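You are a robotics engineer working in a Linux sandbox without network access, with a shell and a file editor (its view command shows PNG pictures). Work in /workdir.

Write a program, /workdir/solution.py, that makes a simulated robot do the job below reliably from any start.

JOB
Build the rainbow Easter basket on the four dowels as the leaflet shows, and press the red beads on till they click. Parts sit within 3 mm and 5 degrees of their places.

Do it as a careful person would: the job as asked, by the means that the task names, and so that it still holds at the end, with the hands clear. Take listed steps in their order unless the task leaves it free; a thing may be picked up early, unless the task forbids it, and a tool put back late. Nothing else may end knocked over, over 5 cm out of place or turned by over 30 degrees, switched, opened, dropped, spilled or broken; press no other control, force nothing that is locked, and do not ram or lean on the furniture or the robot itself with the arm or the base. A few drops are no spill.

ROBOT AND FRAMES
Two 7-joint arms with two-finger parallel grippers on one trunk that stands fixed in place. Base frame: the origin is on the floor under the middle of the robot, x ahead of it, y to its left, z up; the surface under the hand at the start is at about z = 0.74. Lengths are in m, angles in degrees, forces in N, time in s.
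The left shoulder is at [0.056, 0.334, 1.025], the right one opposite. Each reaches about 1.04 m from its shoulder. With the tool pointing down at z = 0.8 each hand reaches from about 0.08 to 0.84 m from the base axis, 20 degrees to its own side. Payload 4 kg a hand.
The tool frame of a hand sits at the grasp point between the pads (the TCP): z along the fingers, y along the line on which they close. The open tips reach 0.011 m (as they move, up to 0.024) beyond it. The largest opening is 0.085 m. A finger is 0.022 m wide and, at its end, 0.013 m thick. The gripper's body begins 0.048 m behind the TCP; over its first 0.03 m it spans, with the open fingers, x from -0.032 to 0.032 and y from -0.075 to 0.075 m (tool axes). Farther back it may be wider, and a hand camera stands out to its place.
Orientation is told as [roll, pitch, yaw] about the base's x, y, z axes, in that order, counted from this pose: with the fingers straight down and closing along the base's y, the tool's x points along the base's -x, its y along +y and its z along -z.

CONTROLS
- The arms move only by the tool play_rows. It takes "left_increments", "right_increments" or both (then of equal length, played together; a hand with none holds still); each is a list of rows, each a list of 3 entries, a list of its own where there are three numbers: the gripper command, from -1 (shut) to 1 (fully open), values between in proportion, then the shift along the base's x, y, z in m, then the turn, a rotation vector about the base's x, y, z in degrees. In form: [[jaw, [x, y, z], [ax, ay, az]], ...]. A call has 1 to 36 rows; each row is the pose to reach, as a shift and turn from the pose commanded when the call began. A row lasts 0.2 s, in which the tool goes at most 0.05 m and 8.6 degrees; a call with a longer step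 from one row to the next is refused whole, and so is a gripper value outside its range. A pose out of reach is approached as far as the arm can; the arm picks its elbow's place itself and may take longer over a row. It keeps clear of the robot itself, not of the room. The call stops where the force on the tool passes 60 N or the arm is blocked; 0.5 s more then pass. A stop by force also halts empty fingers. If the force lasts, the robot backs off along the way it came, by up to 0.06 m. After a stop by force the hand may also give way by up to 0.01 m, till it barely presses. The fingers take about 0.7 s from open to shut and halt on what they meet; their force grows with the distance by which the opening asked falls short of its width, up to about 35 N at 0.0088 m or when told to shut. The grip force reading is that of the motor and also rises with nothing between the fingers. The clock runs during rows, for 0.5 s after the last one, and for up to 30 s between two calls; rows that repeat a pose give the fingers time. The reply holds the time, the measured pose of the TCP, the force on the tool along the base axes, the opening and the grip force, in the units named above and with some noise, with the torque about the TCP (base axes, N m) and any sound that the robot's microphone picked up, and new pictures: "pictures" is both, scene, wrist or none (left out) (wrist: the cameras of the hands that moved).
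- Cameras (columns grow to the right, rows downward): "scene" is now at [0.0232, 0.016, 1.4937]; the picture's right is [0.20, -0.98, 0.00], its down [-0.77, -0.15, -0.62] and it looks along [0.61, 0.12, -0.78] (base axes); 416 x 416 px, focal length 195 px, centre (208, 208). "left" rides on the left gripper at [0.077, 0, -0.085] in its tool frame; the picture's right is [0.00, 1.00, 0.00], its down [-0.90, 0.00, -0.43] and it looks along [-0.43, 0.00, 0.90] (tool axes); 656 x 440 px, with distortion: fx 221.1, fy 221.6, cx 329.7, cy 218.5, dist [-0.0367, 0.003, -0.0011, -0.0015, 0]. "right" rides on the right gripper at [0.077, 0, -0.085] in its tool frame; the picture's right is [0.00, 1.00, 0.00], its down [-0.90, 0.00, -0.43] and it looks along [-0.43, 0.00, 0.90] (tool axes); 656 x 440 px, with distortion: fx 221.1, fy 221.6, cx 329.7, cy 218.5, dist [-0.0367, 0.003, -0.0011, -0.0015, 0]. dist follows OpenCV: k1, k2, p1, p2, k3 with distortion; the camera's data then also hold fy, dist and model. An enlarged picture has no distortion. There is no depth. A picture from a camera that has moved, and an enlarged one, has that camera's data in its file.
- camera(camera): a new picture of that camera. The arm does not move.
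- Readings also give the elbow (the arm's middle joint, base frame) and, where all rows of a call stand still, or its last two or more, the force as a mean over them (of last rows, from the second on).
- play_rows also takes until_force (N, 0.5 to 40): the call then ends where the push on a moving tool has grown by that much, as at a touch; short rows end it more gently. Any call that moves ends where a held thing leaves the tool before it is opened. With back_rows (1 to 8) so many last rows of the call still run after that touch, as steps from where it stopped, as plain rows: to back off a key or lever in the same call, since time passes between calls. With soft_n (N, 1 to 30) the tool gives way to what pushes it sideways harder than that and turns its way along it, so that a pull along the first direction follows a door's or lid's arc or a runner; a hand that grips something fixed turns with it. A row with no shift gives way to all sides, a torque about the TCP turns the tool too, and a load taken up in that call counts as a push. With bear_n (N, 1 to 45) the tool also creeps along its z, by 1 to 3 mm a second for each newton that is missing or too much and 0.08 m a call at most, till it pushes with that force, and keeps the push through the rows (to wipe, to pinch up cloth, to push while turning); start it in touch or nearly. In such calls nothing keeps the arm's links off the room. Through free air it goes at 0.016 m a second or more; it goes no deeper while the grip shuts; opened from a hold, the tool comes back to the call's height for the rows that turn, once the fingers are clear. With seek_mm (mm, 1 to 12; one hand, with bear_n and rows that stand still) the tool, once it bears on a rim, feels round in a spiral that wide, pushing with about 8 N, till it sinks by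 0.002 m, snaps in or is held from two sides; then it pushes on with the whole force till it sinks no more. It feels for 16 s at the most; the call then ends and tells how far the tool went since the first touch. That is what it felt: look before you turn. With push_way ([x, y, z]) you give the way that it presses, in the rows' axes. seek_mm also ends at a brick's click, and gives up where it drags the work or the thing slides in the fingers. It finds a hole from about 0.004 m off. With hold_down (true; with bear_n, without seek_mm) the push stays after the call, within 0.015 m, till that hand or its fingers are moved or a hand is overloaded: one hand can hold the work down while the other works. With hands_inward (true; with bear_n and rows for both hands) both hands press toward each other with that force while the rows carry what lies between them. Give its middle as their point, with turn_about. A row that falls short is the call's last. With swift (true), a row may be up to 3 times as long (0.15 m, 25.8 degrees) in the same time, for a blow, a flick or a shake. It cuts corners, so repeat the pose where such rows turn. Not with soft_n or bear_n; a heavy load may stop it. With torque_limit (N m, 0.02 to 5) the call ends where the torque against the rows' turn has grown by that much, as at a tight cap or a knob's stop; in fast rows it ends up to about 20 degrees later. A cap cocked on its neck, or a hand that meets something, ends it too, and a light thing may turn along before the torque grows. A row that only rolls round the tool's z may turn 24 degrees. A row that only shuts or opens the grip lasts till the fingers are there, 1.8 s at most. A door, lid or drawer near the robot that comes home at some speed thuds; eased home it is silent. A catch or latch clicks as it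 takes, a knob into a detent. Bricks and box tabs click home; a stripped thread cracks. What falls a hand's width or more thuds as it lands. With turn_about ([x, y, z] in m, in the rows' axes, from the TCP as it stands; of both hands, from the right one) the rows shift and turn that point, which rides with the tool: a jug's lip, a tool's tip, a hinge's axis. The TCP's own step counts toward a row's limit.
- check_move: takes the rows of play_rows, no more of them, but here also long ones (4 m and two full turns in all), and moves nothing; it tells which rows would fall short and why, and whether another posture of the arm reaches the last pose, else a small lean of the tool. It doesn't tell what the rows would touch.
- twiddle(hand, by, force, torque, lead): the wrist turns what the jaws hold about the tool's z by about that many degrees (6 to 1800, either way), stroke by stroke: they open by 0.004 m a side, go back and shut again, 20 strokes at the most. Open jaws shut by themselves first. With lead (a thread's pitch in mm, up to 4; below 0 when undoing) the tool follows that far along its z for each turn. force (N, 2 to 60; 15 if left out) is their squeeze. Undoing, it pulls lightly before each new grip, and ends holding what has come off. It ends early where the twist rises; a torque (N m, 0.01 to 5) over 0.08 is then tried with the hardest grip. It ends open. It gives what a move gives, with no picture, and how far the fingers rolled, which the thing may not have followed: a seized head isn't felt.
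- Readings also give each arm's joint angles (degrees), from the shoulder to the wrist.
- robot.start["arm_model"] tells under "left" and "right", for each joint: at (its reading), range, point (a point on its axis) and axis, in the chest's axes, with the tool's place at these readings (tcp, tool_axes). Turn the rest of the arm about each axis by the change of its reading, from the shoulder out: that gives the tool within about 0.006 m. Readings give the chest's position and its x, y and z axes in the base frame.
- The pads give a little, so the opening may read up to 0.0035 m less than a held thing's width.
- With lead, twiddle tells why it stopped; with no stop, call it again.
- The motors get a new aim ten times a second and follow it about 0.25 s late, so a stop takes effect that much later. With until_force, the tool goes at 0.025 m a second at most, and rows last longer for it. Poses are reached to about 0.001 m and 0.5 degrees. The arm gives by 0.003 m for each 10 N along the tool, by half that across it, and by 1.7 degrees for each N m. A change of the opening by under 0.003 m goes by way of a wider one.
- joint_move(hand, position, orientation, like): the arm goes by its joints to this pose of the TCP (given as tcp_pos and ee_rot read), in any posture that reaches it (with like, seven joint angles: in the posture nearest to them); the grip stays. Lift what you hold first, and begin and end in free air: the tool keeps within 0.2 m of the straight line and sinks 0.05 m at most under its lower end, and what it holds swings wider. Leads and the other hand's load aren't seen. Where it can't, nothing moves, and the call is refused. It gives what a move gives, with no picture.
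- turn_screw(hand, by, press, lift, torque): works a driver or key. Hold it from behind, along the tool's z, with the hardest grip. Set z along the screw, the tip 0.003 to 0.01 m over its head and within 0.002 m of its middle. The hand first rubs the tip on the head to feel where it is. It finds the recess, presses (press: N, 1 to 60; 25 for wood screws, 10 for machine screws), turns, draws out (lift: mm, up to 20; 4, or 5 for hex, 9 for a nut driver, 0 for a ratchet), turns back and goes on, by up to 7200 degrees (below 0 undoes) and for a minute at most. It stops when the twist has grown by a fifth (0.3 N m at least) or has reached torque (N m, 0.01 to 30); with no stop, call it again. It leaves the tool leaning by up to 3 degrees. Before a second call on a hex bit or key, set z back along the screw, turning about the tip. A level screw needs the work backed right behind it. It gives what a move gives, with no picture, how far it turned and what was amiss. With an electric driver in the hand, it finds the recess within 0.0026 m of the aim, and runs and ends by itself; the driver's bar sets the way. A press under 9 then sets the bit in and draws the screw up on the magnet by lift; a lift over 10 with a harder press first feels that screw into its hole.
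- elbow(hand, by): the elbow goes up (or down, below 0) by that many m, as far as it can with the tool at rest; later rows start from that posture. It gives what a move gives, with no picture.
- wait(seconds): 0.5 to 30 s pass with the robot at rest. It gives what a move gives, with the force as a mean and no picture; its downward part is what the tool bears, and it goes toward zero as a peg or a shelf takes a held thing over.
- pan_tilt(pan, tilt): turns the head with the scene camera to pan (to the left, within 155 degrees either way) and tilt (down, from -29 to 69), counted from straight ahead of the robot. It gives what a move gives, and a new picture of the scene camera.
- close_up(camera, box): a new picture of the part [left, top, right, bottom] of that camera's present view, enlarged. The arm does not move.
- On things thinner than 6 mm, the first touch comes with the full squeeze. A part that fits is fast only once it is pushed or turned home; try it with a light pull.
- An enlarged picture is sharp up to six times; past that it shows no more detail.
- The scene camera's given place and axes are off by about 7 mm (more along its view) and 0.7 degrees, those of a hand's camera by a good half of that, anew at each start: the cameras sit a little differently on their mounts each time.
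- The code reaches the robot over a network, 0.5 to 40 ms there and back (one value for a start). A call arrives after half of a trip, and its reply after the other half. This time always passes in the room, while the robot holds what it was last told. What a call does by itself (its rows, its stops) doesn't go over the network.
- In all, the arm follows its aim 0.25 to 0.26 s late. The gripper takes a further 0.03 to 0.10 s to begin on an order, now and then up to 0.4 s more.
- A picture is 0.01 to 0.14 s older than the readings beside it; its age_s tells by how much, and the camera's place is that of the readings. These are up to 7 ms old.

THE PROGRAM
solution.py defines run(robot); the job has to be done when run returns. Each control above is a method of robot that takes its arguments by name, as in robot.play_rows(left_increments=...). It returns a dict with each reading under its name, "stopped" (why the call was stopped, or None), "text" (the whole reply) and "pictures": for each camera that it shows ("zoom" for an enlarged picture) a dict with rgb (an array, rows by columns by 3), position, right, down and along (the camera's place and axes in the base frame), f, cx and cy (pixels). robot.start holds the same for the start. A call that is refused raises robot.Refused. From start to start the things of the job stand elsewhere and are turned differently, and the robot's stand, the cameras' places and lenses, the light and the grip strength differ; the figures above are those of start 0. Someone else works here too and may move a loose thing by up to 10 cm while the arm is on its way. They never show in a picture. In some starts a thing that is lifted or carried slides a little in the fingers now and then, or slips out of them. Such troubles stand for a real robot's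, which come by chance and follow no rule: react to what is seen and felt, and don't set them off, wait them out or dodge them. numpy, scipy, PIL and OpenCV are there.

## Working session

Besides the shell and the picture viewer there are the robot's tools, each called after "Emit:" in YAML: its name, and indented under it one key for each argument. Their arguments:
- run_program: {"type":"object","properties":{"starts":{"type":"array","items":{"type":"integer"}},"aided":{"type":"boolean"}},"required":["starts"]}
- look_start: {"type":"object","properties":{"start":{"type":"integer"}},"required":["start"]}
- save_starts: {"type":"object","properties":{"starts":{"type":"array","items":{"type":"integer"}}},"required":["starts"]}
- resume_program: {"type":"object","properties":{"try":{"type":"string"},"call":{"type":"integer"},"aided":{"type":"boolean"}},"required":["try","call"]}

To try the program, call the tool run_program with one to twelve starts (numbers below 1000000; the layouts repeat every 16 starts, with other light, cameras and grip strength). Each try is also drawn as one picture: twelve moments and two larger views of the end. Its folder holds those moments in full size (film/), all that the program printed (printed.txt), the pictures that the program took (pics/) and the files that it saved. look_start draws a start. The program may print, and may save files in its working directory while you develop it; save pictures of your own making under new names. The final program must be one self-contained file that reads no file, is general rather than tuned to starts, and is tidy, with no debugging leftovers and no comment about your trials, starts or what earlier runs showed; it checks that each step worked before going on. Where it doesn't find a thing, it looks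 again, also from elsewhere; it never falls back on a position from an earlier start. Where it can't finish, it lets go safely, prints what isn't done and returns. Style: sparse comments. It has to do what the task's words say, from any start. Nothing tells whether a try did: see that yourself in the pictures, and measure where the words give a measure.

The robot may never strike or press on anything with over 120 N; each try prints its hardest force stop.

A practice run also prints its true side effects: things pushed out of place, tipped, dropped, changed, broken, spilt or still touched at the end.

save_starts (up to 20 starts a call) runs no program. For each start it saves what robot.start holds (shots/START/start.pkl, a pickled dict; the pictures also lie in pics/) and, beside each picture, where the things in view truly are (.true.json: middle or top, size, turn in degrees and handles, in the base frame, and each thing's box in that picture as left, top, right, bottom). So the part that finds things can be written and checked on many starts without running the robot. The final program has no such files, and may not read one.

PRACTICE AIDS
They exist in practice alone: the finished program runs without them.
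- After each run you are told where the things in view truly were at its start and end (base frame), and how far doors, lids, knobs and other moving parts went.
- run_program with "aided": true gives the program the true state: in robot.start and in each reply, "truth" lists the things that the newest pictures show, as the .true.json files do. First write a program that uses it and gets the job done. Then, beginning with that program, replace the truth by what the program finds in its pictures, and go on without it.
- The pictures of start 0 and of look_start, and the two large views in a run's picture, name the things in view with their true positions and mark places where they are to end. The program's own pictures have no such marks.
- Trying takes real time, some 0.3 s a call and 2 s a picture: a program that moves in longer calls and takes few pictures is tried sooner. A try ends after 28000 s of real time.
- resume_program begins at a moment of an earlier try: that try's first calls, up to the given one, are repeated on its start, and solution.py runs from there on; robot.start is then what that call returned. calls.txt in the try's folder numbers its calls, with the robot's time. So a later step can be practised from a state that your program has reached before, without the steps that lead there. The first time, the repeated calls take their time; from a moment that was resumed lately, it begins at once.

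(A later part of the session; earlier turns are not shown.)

View /workdir/v.png

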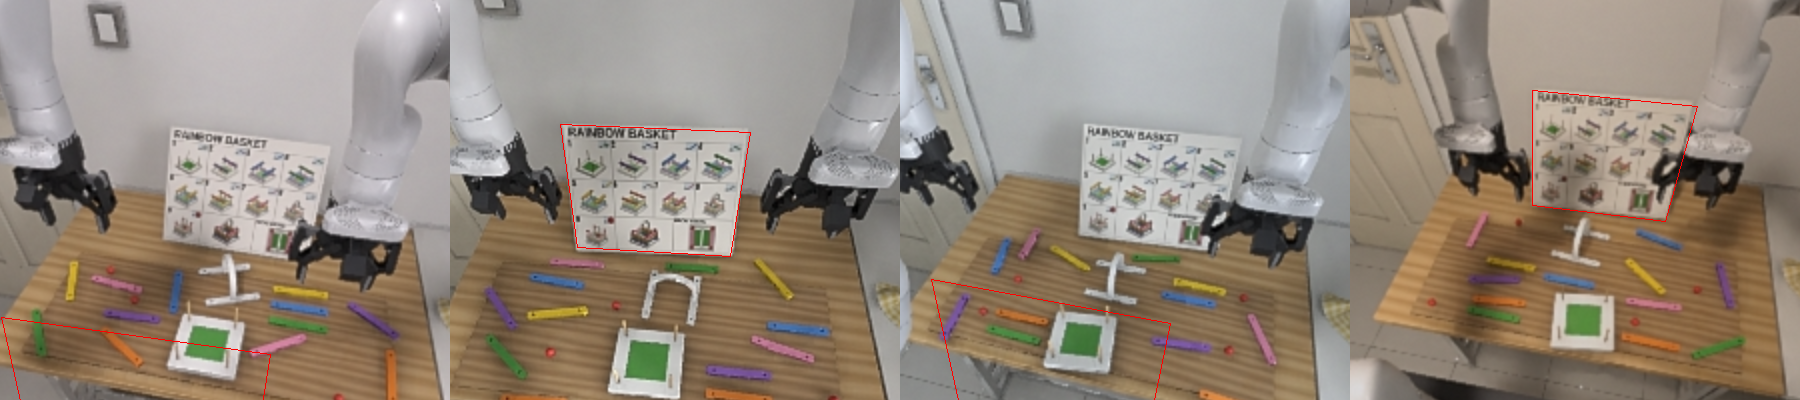

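View /workdir/start0/pics/000_left.png

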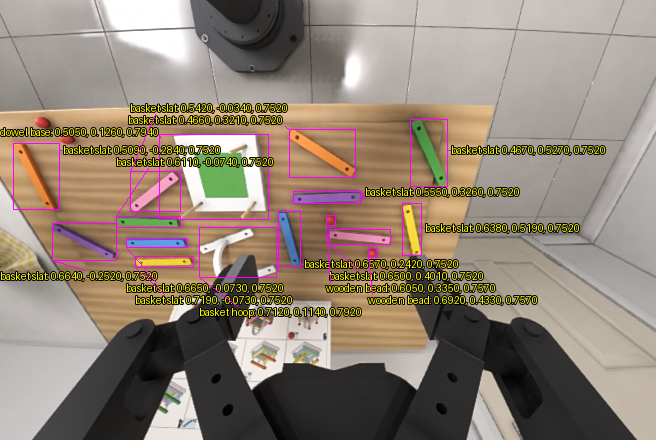

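```bash
cd /workdir; ls; ls src dev; cat src/a_geom.py src/b_shapes.py
```

```text
dev
lay.py
lay.txt
m_scene.png
mos.py
o0.png
o1.png
ortho.py
pics
runs
shots
solution.py
src
start0
v.png
v1.png
dev:
cal0.py
col.py
collect.py
cols.pkl
lib.py
lib0.py
mounts.pkl
show.py
t1.py
t2.py
t3.py
t4.py
t5.py
t5.txt
t6.py
t7.py
t8.py
t9.py
x.pkl

src:
a_geom.py
b_shapes.py
c_vision.py
d_arm.py
"""Builds the rainbow Easter basket: six crosswise pairs of slats, the hoop and four beads."""
import itertools
from functools import cache, cached_property

import cv2
import numpy as np
from scipy.optimize import least_squares
from scipy.spatial.transform import Rotation

UP = np.array([0.0, 0.0, 1.0])
DOWNWARD = np.diag([-1.0, 1.0, -1.0])


class Trouble(Exception):
    """A step that could not be done."""


class Dropped(Trouble):
    def __init__(self, part):
        super().__init__(f"the {part} slipped out of the fingers")
        self.part = part


# ---------------------------------------------------------------- poses

def turn(degrees):
    return Rotation.from_rotvec(degrees, degrees=True).as_matrix()


def turn_of(matrix):
    return Rotation.from_matrix(matrix).as_rotvec(degrees=True)


def pose(position=(0, 0, 0), axes=None):
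    T = np.eye(4)
    T[:3, 3] = position
    if axes is not None:
        T[:3, :3] = axes
    return T


def level(position, yaw):
    return pose(position, turn(yaw * UP))


def tilted(roll, pitch):
    return pose(axes=turn([0, pitch, 0]) @ turn([roll, 0, 0]))


def inverse(T):
    return pose(-T[:3, :3].T @ T[:3, 3], T[:3, :3].T)


def place(T, points):
    return np.asarray(points) @ T[:3, :3].T + T[:3, 3]


def shifted(T, by):
    return pose(T[:3, 3] + by, T[:3, :3])


def turned_about(T, point, degrees):
    R = turn(degrees)
    return pose(point + R @ (T[:3, 3] - point), R @ T[:3, :3])


def yaw_of(T):
    return np.degrees(np.arctan2(T[1, 0], T[0, 0]))


def roll_and_pitch(T):
    return np.degrees([np.arctan2(T[2, 1], T[2, 2]), -np.arcsin(np.clip(T[2, 0], -1, 1))])


def wrap(angle, period=360.0):
    return (angle + period / 2) % period - period / 2


def unit(v):
    return v / (np.linalg.norm(v, axis=-1, keepdims=True) + 1e-12)


def tool_axes(yaw, lean=(0, 0, 0)):
    return turn(np.asarray(lean, float)) @ turn(yaw * UP) @ DOWNWARD


def yaw_and_lean(axes):
    """Splits a tool orientation into a yaw and a lean about a level axis."""
    back = -axes[:, 2]
    lean = unit(np.cross(UP, back)) * np.degrees(np.arccos(np.clip(back[2], -1, 1)))
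    return turn_of(turn(-lean) @ axes @ DOWNWARD)[2], lean


# ---------------------------------------------------------------- shapes

TABLE, BOARD = 0.740, 0.748
PITCH, THICK, WIDE, DOWEL = 0.055, 0.009, 0.018, 0.072
OPEN = 0.085
RAINBOW = ("purple", "blue", "green", "yellow", "orange", "pink")
CORNERS = np.array(list(itertools.product((-1.0, 1.0), repeat=3)))


def box(x, y, z):
    """Middle and half sizes of the box with these ranges."""
    ranges = np.array([x, y, z], float)
    return np.array([ranges.mean(1), np.abs(ranges[:, 1] - ranges[:, 0]) / 2])


def corners(b):
    return b[0] + CORNERS * b[1]


def distance(T, boxes, points):
    """How far the points are from the nearest of these boxes; below zero inside one."""
    local = place(inverse(T), points)
    nearest = np.inf
    for middle, half in boxes:
        beyond = np.abs(local - middle) - half
        nearest = np.minimum(nearest, np.linalg.norm(np.maximum(beyond, 0), axis=-1) + np.minimum(beyond.max(-1), 0))
    return nearest


def circle(radius, count):
    angle = np.arange(count) * 2 * np.pi / count
    return radius * np.c_[np.cos(angle), np.sin(angle), 0 * angle]


def rounded_bar(half, radius):
    quarter = np.abs(circle(radius, 20)[:6])
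    return (CORNERS[:, None] * (np.subtract(half, [radius, radius, 0]) + quarter)).reshape(-1, 3)


def tip_depth(opening):
    """How far the fingertips reach beyond the TCP."""
    return np.sqrt(0.055 ** 2 - (opening / 2 - 0.006) ** 2) - 0.0305


def finger_boxes(opening):
    """The two fingertips, then the two knuckles."""
    tip, pad = tip_depth(opening), opening / 2
    return [box((-wide, wide), (side * pad, side * (pad + thick)), (tip - low, tip - high))
            for wide, thick, low, high in ((0.011, 0.0135, 0, 0.035), (0.014, 0.033, 0.035, 0.06))
            for side in (1, -1)]


def hand_boxes(opening):
    return finger_boxes(opening) + [box((-0.022, 0.022), (-0.066, 0.066), (-0.036, -0.048)),
                                    box((-0.034, 0.034), (-0.077, 0.077), (-0.048, -0.09)),
                                    box((-0.065, 0.1), (-0.03, 0.03), (-0.068, -0.16)),
                                    box((-0.05, 0.09), (-0.052, 0.052), (-0.12, -0.35))]


class Part:
    """A thing on the table: convex pieces and holes as cameras see them, and boxes to keep clear of."""
    holes = np.zeros((0, 3))
    lowest_edge, grain, extent, footprint = -1.0, 0.004, 0.11, slice(0, 1)

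    def __init__(self, colour, T):
        self.colour, self.T = colour, T
        self.failed = []

    def __str__(self):
        return f"{self.colour} {type(self).__name__.lower()}"

    @property
    def position(self):
        return self.T[:3, 3]

    @property
    def outlines(self):
        return [(self.colour, piece) for piece in self.pieces]

    def hulls(self):
        return [place(self.T, corners(b)) for b in self.boxes]

    def points(self):
        return np.vstack(self.hulls())

    @classmethod
    @cache
    def skin(cls):
        patches = []
        for middle, half in cls.boxes:
            axes = [np.linspace(-1, 1, int(2 * h / cls.grain) + 2) for h in half]
            cube = np.stack(np.meshgrid(*axes), -1).reshape(-1, 3)
            patches.append(middle + half * cube[np.abs(cube).max(1) == 1])
        return np.vstack(patches)

    @classmethod
    def pattern(cls, points):
        """Where its colour is and is not, as seen from above."""
        gap = distance(np.eye(4), [b * [1, 1, 0] + [[0, 0, 0], UP] for b in cls.boxes[cls.footprint]], points)
        return [(1, gap < -0.002), (-1, (gap > 0.003) & (gap < 0.011))]


class Slat(Part):
    yaws, spins, rest = range(0, 180, 4), (0, 180), THICK / 2
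    pieces = [rounded_bar((0.07, WIDE / 2, rest), 0.004)]
    holes = np.array([[PITCH, 0, 0], [-PITCH, 0, 0]])
    boxes = [box((-0.07, 0.07), (-WIDE / 2, WIDE / 2), (-rest, rest))]
    spread = np.array([8, 8, 6, 25, 6, 6])


class Hoop(Part):
    yaws, spins, rest, footprint = range(0, 180, 4), (0, 180), 0.003, slice(0, 2)
    band, crown = 0.014, 0.083
    feet = np.array([[0, PITCH, 0], [0, -PITCH, 0]])
    arch = np.vstack([feet[0], circle(PITCH, 16)[:9, [2, 0, 1]] + (crown - PITCH) * UP, feet[1]])
    pieces = list(rounded_bar((0.07, WIDE / 2, rest), 0.004) + feet[:, None])
    holes = (Slat.holes + feet[:, None]).reshape(-1, 3)
    boxes = [np.array([foot, [0.07, WIDE / 2, 0.003]]) for foot in feet]
    boxes += [np.array([(a + b) / 2, np.abs(a - b) / 2 + [0.007, 0.003, 0.003]]) for a, b in zip(arch, arch[1:])]
    spread = np.array([8, 8, 6, 5, 5, 6])


class Bead(Part):
    yaws, spins, rest, radius, extent = [0], range(0, 360, 15), 0.0075, 0.0105, 0.025
    pieces = [np.vstack([0.0105 * (np.cos(a) * circle(1, 40) + np.sin(a) * UP)
                         for a in np.linspace(-np.arcsin(rest / radius), np.pi / 2, 16)])]
    boxes = [box((-0.0095, 0.0095), (-0.0095, 0.0095), (-rest, radius))]
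    spread = np.array([8, 8, 8, 0.1, 0.1, 0.1])


class Base(Part):
    yaws, rest, lowest_edge = range(-44, 45, 4), 0.019, -0.003
    felt = box((-0.044, 0.044), (-0.044, 0.044), (0.001, 0.001))
    plate = box((-0.075, 0.075), (-0.075, 0.075), (-0.016, 0))
    dowels = np.array([[1, 1, 0], [1, -1, 0], [-1, 1, 0], [-1, -1, 0]]) * PITCH
    outlines = [("green", corners(felt)), ("white", corners(plate) * (0.995 + 0.005 * (CORNERS[:, 2:] > 0)))]
    boxes = [felt, plate] + [box((x - 0.003, x + 0.003), (y - 0.003, y + 0.003), (0, DOWEL)) for x, y, _ in dowels]
    spread = np.array([8, 8, 0.4, 0.15, 0.15, 5])


class Leaflet(Part):
    yaws, grain, extent, lean = range(-30, 31, 2), 0.012, 0.26, 23
    boxes = [box((0, 0), (-0.21, 0.21), (0, 0.3))]

    @classmethod
    def pattern(cls, points):
        x, y = points[..., 0], np.abs(points[..., 1])
        foot = (x > 0) & (x < 0.012)
        return [(1, foot & (y < 0.2)), (-0.5, (x < 0) & (x > -0.012) & (y < 0.2)), (-0.5, foot & (y > 0.22) & (y < 0.25))]
```

```bash
cd /workdir; cat src/c_vision.py
```

```text
# ---------------------------------------------------------------- pictures

SHADES = {"wood": (170, 135, 97), "white": (200, 196, 192), "red": (190, 52, 48), "purple": (140, 95, 175),
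          "blue": (78, 130, 186), "green": (88, 150, 74), "yellow": (215, 182, 56), "orange": (225, 134, 62),
          "pink": (215, 136, 166)}


def chroma(rgb):
    """Hue and saturation as a complex number."""
    r, g, b = np.moveaxis(np.asarray(rgb, np.float32), -1, 0)
    return (r - (g + b) / 2 + 0.866j * (g - b)) / (np.maximum(np.maximum(r, g), b) + 8)


def unlikeness(rgb, shade):
    """How far the pixels' chroma is from a shade's, allowing for glare that has cut off their red."""
    gap = np.abs(chroma(rgb) - chroma(shade))
    glaring = rgb[..., 0] > 250
    for glare in (0, 45):
        rest = rgb[glaring] - glare
        rest[:, 0] = np.clip(rest[:, 1] * shade[0] / (shade[1] + 1e-6), rest[:, 0], 340 - glare)
        gap[glaring] = np.minimum(gap[glaring], np.abs(chroma(rest) - chroma(shade)))
    return gap


def likeness(rgb, colour, shades=SHADES):
    """From 0 to 1: how much nearer these pixels are to a colour than to any other."""
    near = unlikeness(rgb, shades[colour])
    rival = np.min([unlikeness(rgb, shade) for name, shade in shades.items() if name != colour], axis=0)
    lit = np.clip((rgb.max(-1) - (45 if colour == "white" else 15)) / 25, 0, 1)
    return np.clip(0.5 + 1.5 * (rival - near) / (rival + near + 1e-6), 0, 1) * lit


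def balanced(rgb):
    """The picture under light in which the wood has its usual shade."""
    rgb = np.asarray(rgb, np.float32)
    c = chroma(rgb)
    wood = (np.abs(np.angle(c, deg=True) - 31) < 14) & (np.abs(np.abs(c) - 0.37) < 0.17)
    wood &= np.abs(rgb[..., 0] - 150) < 100
    if wood.mean() < 0.05:
        return rgb
    gain = SHADES["wood"] / np.median(rgb[wood], axis=0)
    return rgb * (gain / gain[0]).astype(np.float32)


class View:
    """A picture of a hand's camera."""

    def __init__(self, picture, arm):
        self.picture, self.arm, self.tool, self.width = picture, arm, arm.T.copy(), arm.width
        axes = np.array([picture["right"], picture["down"], picture["along"]]).T
        self.nominal = pose(picture["position"], Rotation.from_matrix(axes).as_matrix())
        self.size = np.array(picture["rgb"].shape[1::-1])

    @cached_property
    def rgb(self):
        return balanced(self.picture["rgb"])

    @property
    def eye(self):
        return place(self.nominal, self.arm.mount[:3, 3])

    def project(self, points):
        p = self.picture
        local = place(inverse(self.nominal @ self.arm.mount), points)
        depth = np.maximum(local[..., 2], 0.005)
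        x, y = local[..., 0] / depth, local[..., 1] / depth
        if "dist" in p:
            k1, k2, p1, p2, k3 = p["dist"]
            r = np.minimum(x * x + y * y, 4)
            k = 1 + r * (k1 + r * (k2 + r * k3)) + 2 * (p1 * y + p2 * x) * (r < 4)
            x, y = x * k + p2 * r, y * k + p1 * r
        return np.stack([p["f"] * x + p["cx"] - 0.5, p.get("fy", p["f"]) * y + p["cy"] - 0.5], -1)

    def scale(self, points):
        """Pixels per metre at these points."""
        return self.picture["f"] / np.maximum(place(inverse(self.nominal), points)[..., 2], 0.02)

    def free(self, hulls=()):
        """A mask of the pixels that neither the gripper nor these convex things cover."""
        mask = np.ones(self.size[::-1], np.uint8)
        palm = box((-0.032, 0.032), (-0.04, 0.04), (-0.085, -0.07))
        links = [box((-0.018, 0.018), (s * self.width / 2, s * 0.066), (-0.075, -0.045)) for s in (1, -1)]
        for hull in [place(self.tool, corners(b)) for b in finger_boxes(self.width) + links + [palm]] + list(hulls):
            uv = np.clip(self.project(hull), -5000, 5000)
            cv2.fillConvexPoly(mask, cv2.convexHull(np.round(uv).astype(np.int32)), 0)
        return cv2.erode(mask, np.ones((5, 5), np.uint8), borderValue=0)


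def sample(image, uv):
    uv = np.atleast_3d(np.asarray(uv, np.float32).T).T if np.ndim(uv) == 2 else uv.astype(np.float32)
    return cv2.remap(image, np.ascontiguousarray(uv), None, cv2.INTER_LINEAR)


# ---------------------------------------------------------------- finding parts

class Plan:
    """The table as seen from above, put together from views."""
    CELL = 0.002

    def __init__(self, views, middle, half, z=BOARD + 0.004, hidden=()):
        self.grid = self.cells(middle, half, z)
        self.rgb = np.zeros(self.grid.shape, np.float32)
        best = np.zeros(self.grid.shape[:2])
        for view in views:
            uv, ray = view.project(self.grid), view.eye - self.grid
            worth = sample(view.free(hidden), uv) * ray[..., 2] ** 2 / np.linalg.norm(ray, axis=-1) ** 3
            self.rgb[worth > best] = sample(view.rgb, uv)[worth > best]
            best = np.maximum(best, worth)

    @classmethod
    def cells(cls, middle, half, z):
        x, y = (m + cls.CELL * np.arange(-int(h / cls.CELL), int(h / cls.CELL) + 1) for m, h in zip(middle, half))
        return np.stack(np.broadcast_arrays(x[None, :], y[:, None], z), -1)

    @classmethod
    @cache
    def stencil(cls, kind, yaw):
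        zones = kind.pattern(cls.cells((0, 0), (kind.extent,) * 2, 0) @ turn(yaw * UP))
        return sum(weight * zone / zone.sum() for weight, zone in zones).astype(np.float32)

    def find(self, kind, colour, least=0.5):
        """Likely parts of this kind and colour, best first, each with the share of wood round it."""
        member = likeness(self.rgb, colour).astype(np.float32)
        score, best = np.full(member.shape, -1, np.float32), np.zeros(member.shape)
        for yaw in kind.yaws:
            match = cv2.filter2D(member, -1, self.stencil(kind, yaw), borderType=cv2.BORDER_CONSTANT)
            best[match > score] = yaw
            score = np.maximum(score, match)
        found = []
        while len(found) < 8 and score.max() > least:
            cell = np.unravel_index(score.argmax(), score.shape)
            part = kind(colour, level(self.grid[cell], best[cell]))
            near = tuple(slice(max(i - 60, 0), i + 60) for i in cell)
            gap = distance(part.T, kind.boxes[kind.footprint], self.grid[near])
            part.setting = likeness(self.rgb[near][(gap > 0.006) & (gap < 0.03)], "wood").mean()
            score[near][gap < (0.06 if kind is Hoop else 0.009)] = -1
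            found.append(part)
        return found


# ---------------------------------------------------------------- measuring parts

def silhouette(view, T, piece):
    """Points along the outline of a convex piece, and the outline's direction at each."""
    ring = cv2.convexHull(view.project(place(T, piece)).astype(np.float32), returnPoints=False)[:, 0]
    loop = piece[np.r_[ring, ring[0]]]
    steps = np.diff(loop, axis=0)
    run = np.r_[0, np.cumsum(np.linalg.norm(steps, axis=1) + 1e-9)]
    # Short sides count for more than their length: they alone fix a slat lengthwise.
    worth = np.r_[0, np.cumsum(np.minimum(np.diff(run), 0.02 + 0.25 * np.diff(run)))]
    at = np.interp((np.arange(60) + 0.5) / 60 * worth[-1], worth, run)
    index = np.searchsorted(run, at) - 1
    return loop[index] + (at - run[index])[:, None] * unit(steps[index]), unit(steps[index])


def edge_marks(view, free, T, points, along, reach, inside):
    """Looks across an expected outline for the real one; inside rates colours as on its inner side."""
    world = place(T, points)
    uv = view.project(world)
    tangent = unit(view.project(place(T, points + 1e-4 * along)) - uv)
    normal = np.c_[tangent[:, 1], -tangent[:, 0]]
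    scale = view.scale(world)
    span = np.maximum(reach * scale, 1.5)
    steps = np.arange(-np.ceil(span.max()) - 5, np.ceil(span.max()) + 5.1, 0.5)
    track = uv[:, None] + steps[:, None] * normal[:, None]
    profile = sample(view.rgb, track)
    rating = inside(profile)
    drop = (rating[:, :-8] - rating[:, 8:]) * (sample(free, track)[:, 4:-4] > 0)
    favour = np.exp(-0.5 * (steps[4:-4] / span[:, None]) ** 2) * (np.abs(steps[4:-4]) <= span[:, None] + 1)
    rows = np.arange(len(uv))
    peak = np.argmax(drop * favour, axis=1)
    found = drop[rows, peak] * (favour[rows, peak] > 0) > 0.35
    # The edge lies where the colour is halfway between its two sides.
    window = profile[rows[:, None], np.clip(peak[:, None] + np.arange(-1, 10), 0, len(steps) - 1)]
    change = window[:, -1] - window[:, 0]
    share = np.einsum("ijk,ik->ij", window - window[:, :1], change) / ((change ** 2).sum(1, keepdims=True) + 1e-6)
    offset = steps[peak + 4] + 0.5 * (5.5 - np.clip(share, 0, 1).sum(1))
    shown = sample(free, uv)[0] > 0
    keep = shown & found
    return dict(view=view, points=points[keep], uv=(uv + offset[:, None] * normal)[keep], normal=normal[keep],
                scale=scale[keep], shown=shown.sum())


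def shade_at(view, free, uv, colour):
    """The shade that a colour has at these pixels."""
    shades = sample(view.rgb, uv)[0]
    shades = shades[(unlikeness(shades, SHADES[colour]) < 0.2) & (sample(free, uv)[0] > 0) & (shades.max(-1) > 40)]
    return np.median(shades, axis=0) if len(shades) > 8 else SHADES[colour]


def marks_of(part, T, view, free, reach):
    marks = []
    for colour, piece in part.outlines:
        points, along = silhouette(view, T, piece)
        keep = points[:, 2] > part.lowest_edge
        points, along, middle = points[keep], along[keep], piece.mean(0)
        if not keep.any():
            continue
        inner, outer = (view.project(place(T, middle + share * (points - middle))) for share in (0.5, 1.8))
        shades = {**SHADES, colour: shade_at(view, free, inner, colour), "wood": shade_at(view, free, outer, "wood")}
        marks.append(edge_marks(view, free, T, points, along, reach, lambda rgb: likeness(rgb, colour, shades)))
    for hole in part.holes:
        ray = unit(place(inverse(T), view.eye) - hole)
        if abs(ray[2]) < 0.35:
            continue
        middle, rim = hole + np.sign(ray[2]) * part.rest * UP, circle(1, 16)
        face = np.median(sample(view.rgb, view.project(place(T, middle + 0.0065 * rim)))[0], axis=0)

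        def differs(rgb):
            return np.clip(np.linalg.norm(rgb - face, axis=-1) / (np.linalg.norm(face) + 1) / 0.3, 0, 1)
        along = -np.sign(ray[2]) * np.cross(UP, rim)
        marks.append(edge_marks(view, free, T, middle + 0.0036 * rim, along, min(reach, 0.0025), differs))
    return marks


def misses(mark, T):
    """How far, in metres, the edges found lie from the outline."""
    return ((mark["view"].project(place(T, mark["points"])) - mark["uv"]) * mark["normal"]).sum(1) / mark["scale"]


def fit(part, T, views, spread, reach=0.008, hidden=(), arm=None):
    """The pose near T at which the part's outline meets the edges in the views, and the share of it that does.

    spread is how far T may be off: along the part's axes in mm, about them in degrees.
    Given an arm, the seat of its camera is fitted too."""
    def moved(x):
        if arm:
            arm.mount = pose(x[6:9] * 0.004, turn(x[9:] * 0.6))
        return T @ pose(x[:3] * spread[:3] / 1000, turn(x[3:6] * spread[3:]))

    def residuals(x):
        guess = moved(x)
        off = np.concatenate([np.zeros(0)] + [misses(mark, guess) for mark in marks]) / (0.25 * reach)
        return np.r_[np.sign(off) * np.sqrt(np.log1p(off ** 2)), x * 0.0005 / (0.25 * reach)]

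    x = np.zeros(12 if arm else 6)
    frees = [view.free(hidden) for view in views]
    for reach in np.geomspace(reach, 0.0012, 5):
        marks = [mark for view, free in zip(views, frees) for mark in marks_of(part, moved(x), view, free, reach)]
        x = least_squares(residuals, x, max_nfev=8).x
    best = moved(x)
    hits = sum(np.exp(-0.5 * (misses(mark, best) * np.minimum(mark["scale"], 1600)) ** 2).sum() for mark in marks)
    return best, hits / max(sum(mark["shown"] for mark in marks), 20 * len(views))


def best_fit(part, guesses, views, spread, enough=0.82, **options):
    fits = []
    for T in guesses:
        fits.append(fit(part, T, views, spread, **options))
        if fits[-1][1] > enough:
            break
    T, quality = max(fits, key=lambda f: f[1])
    return T @ tilted(180 if isinstance(part, Slat) and T[2, 2] < 0 else 0, 0), quality
```

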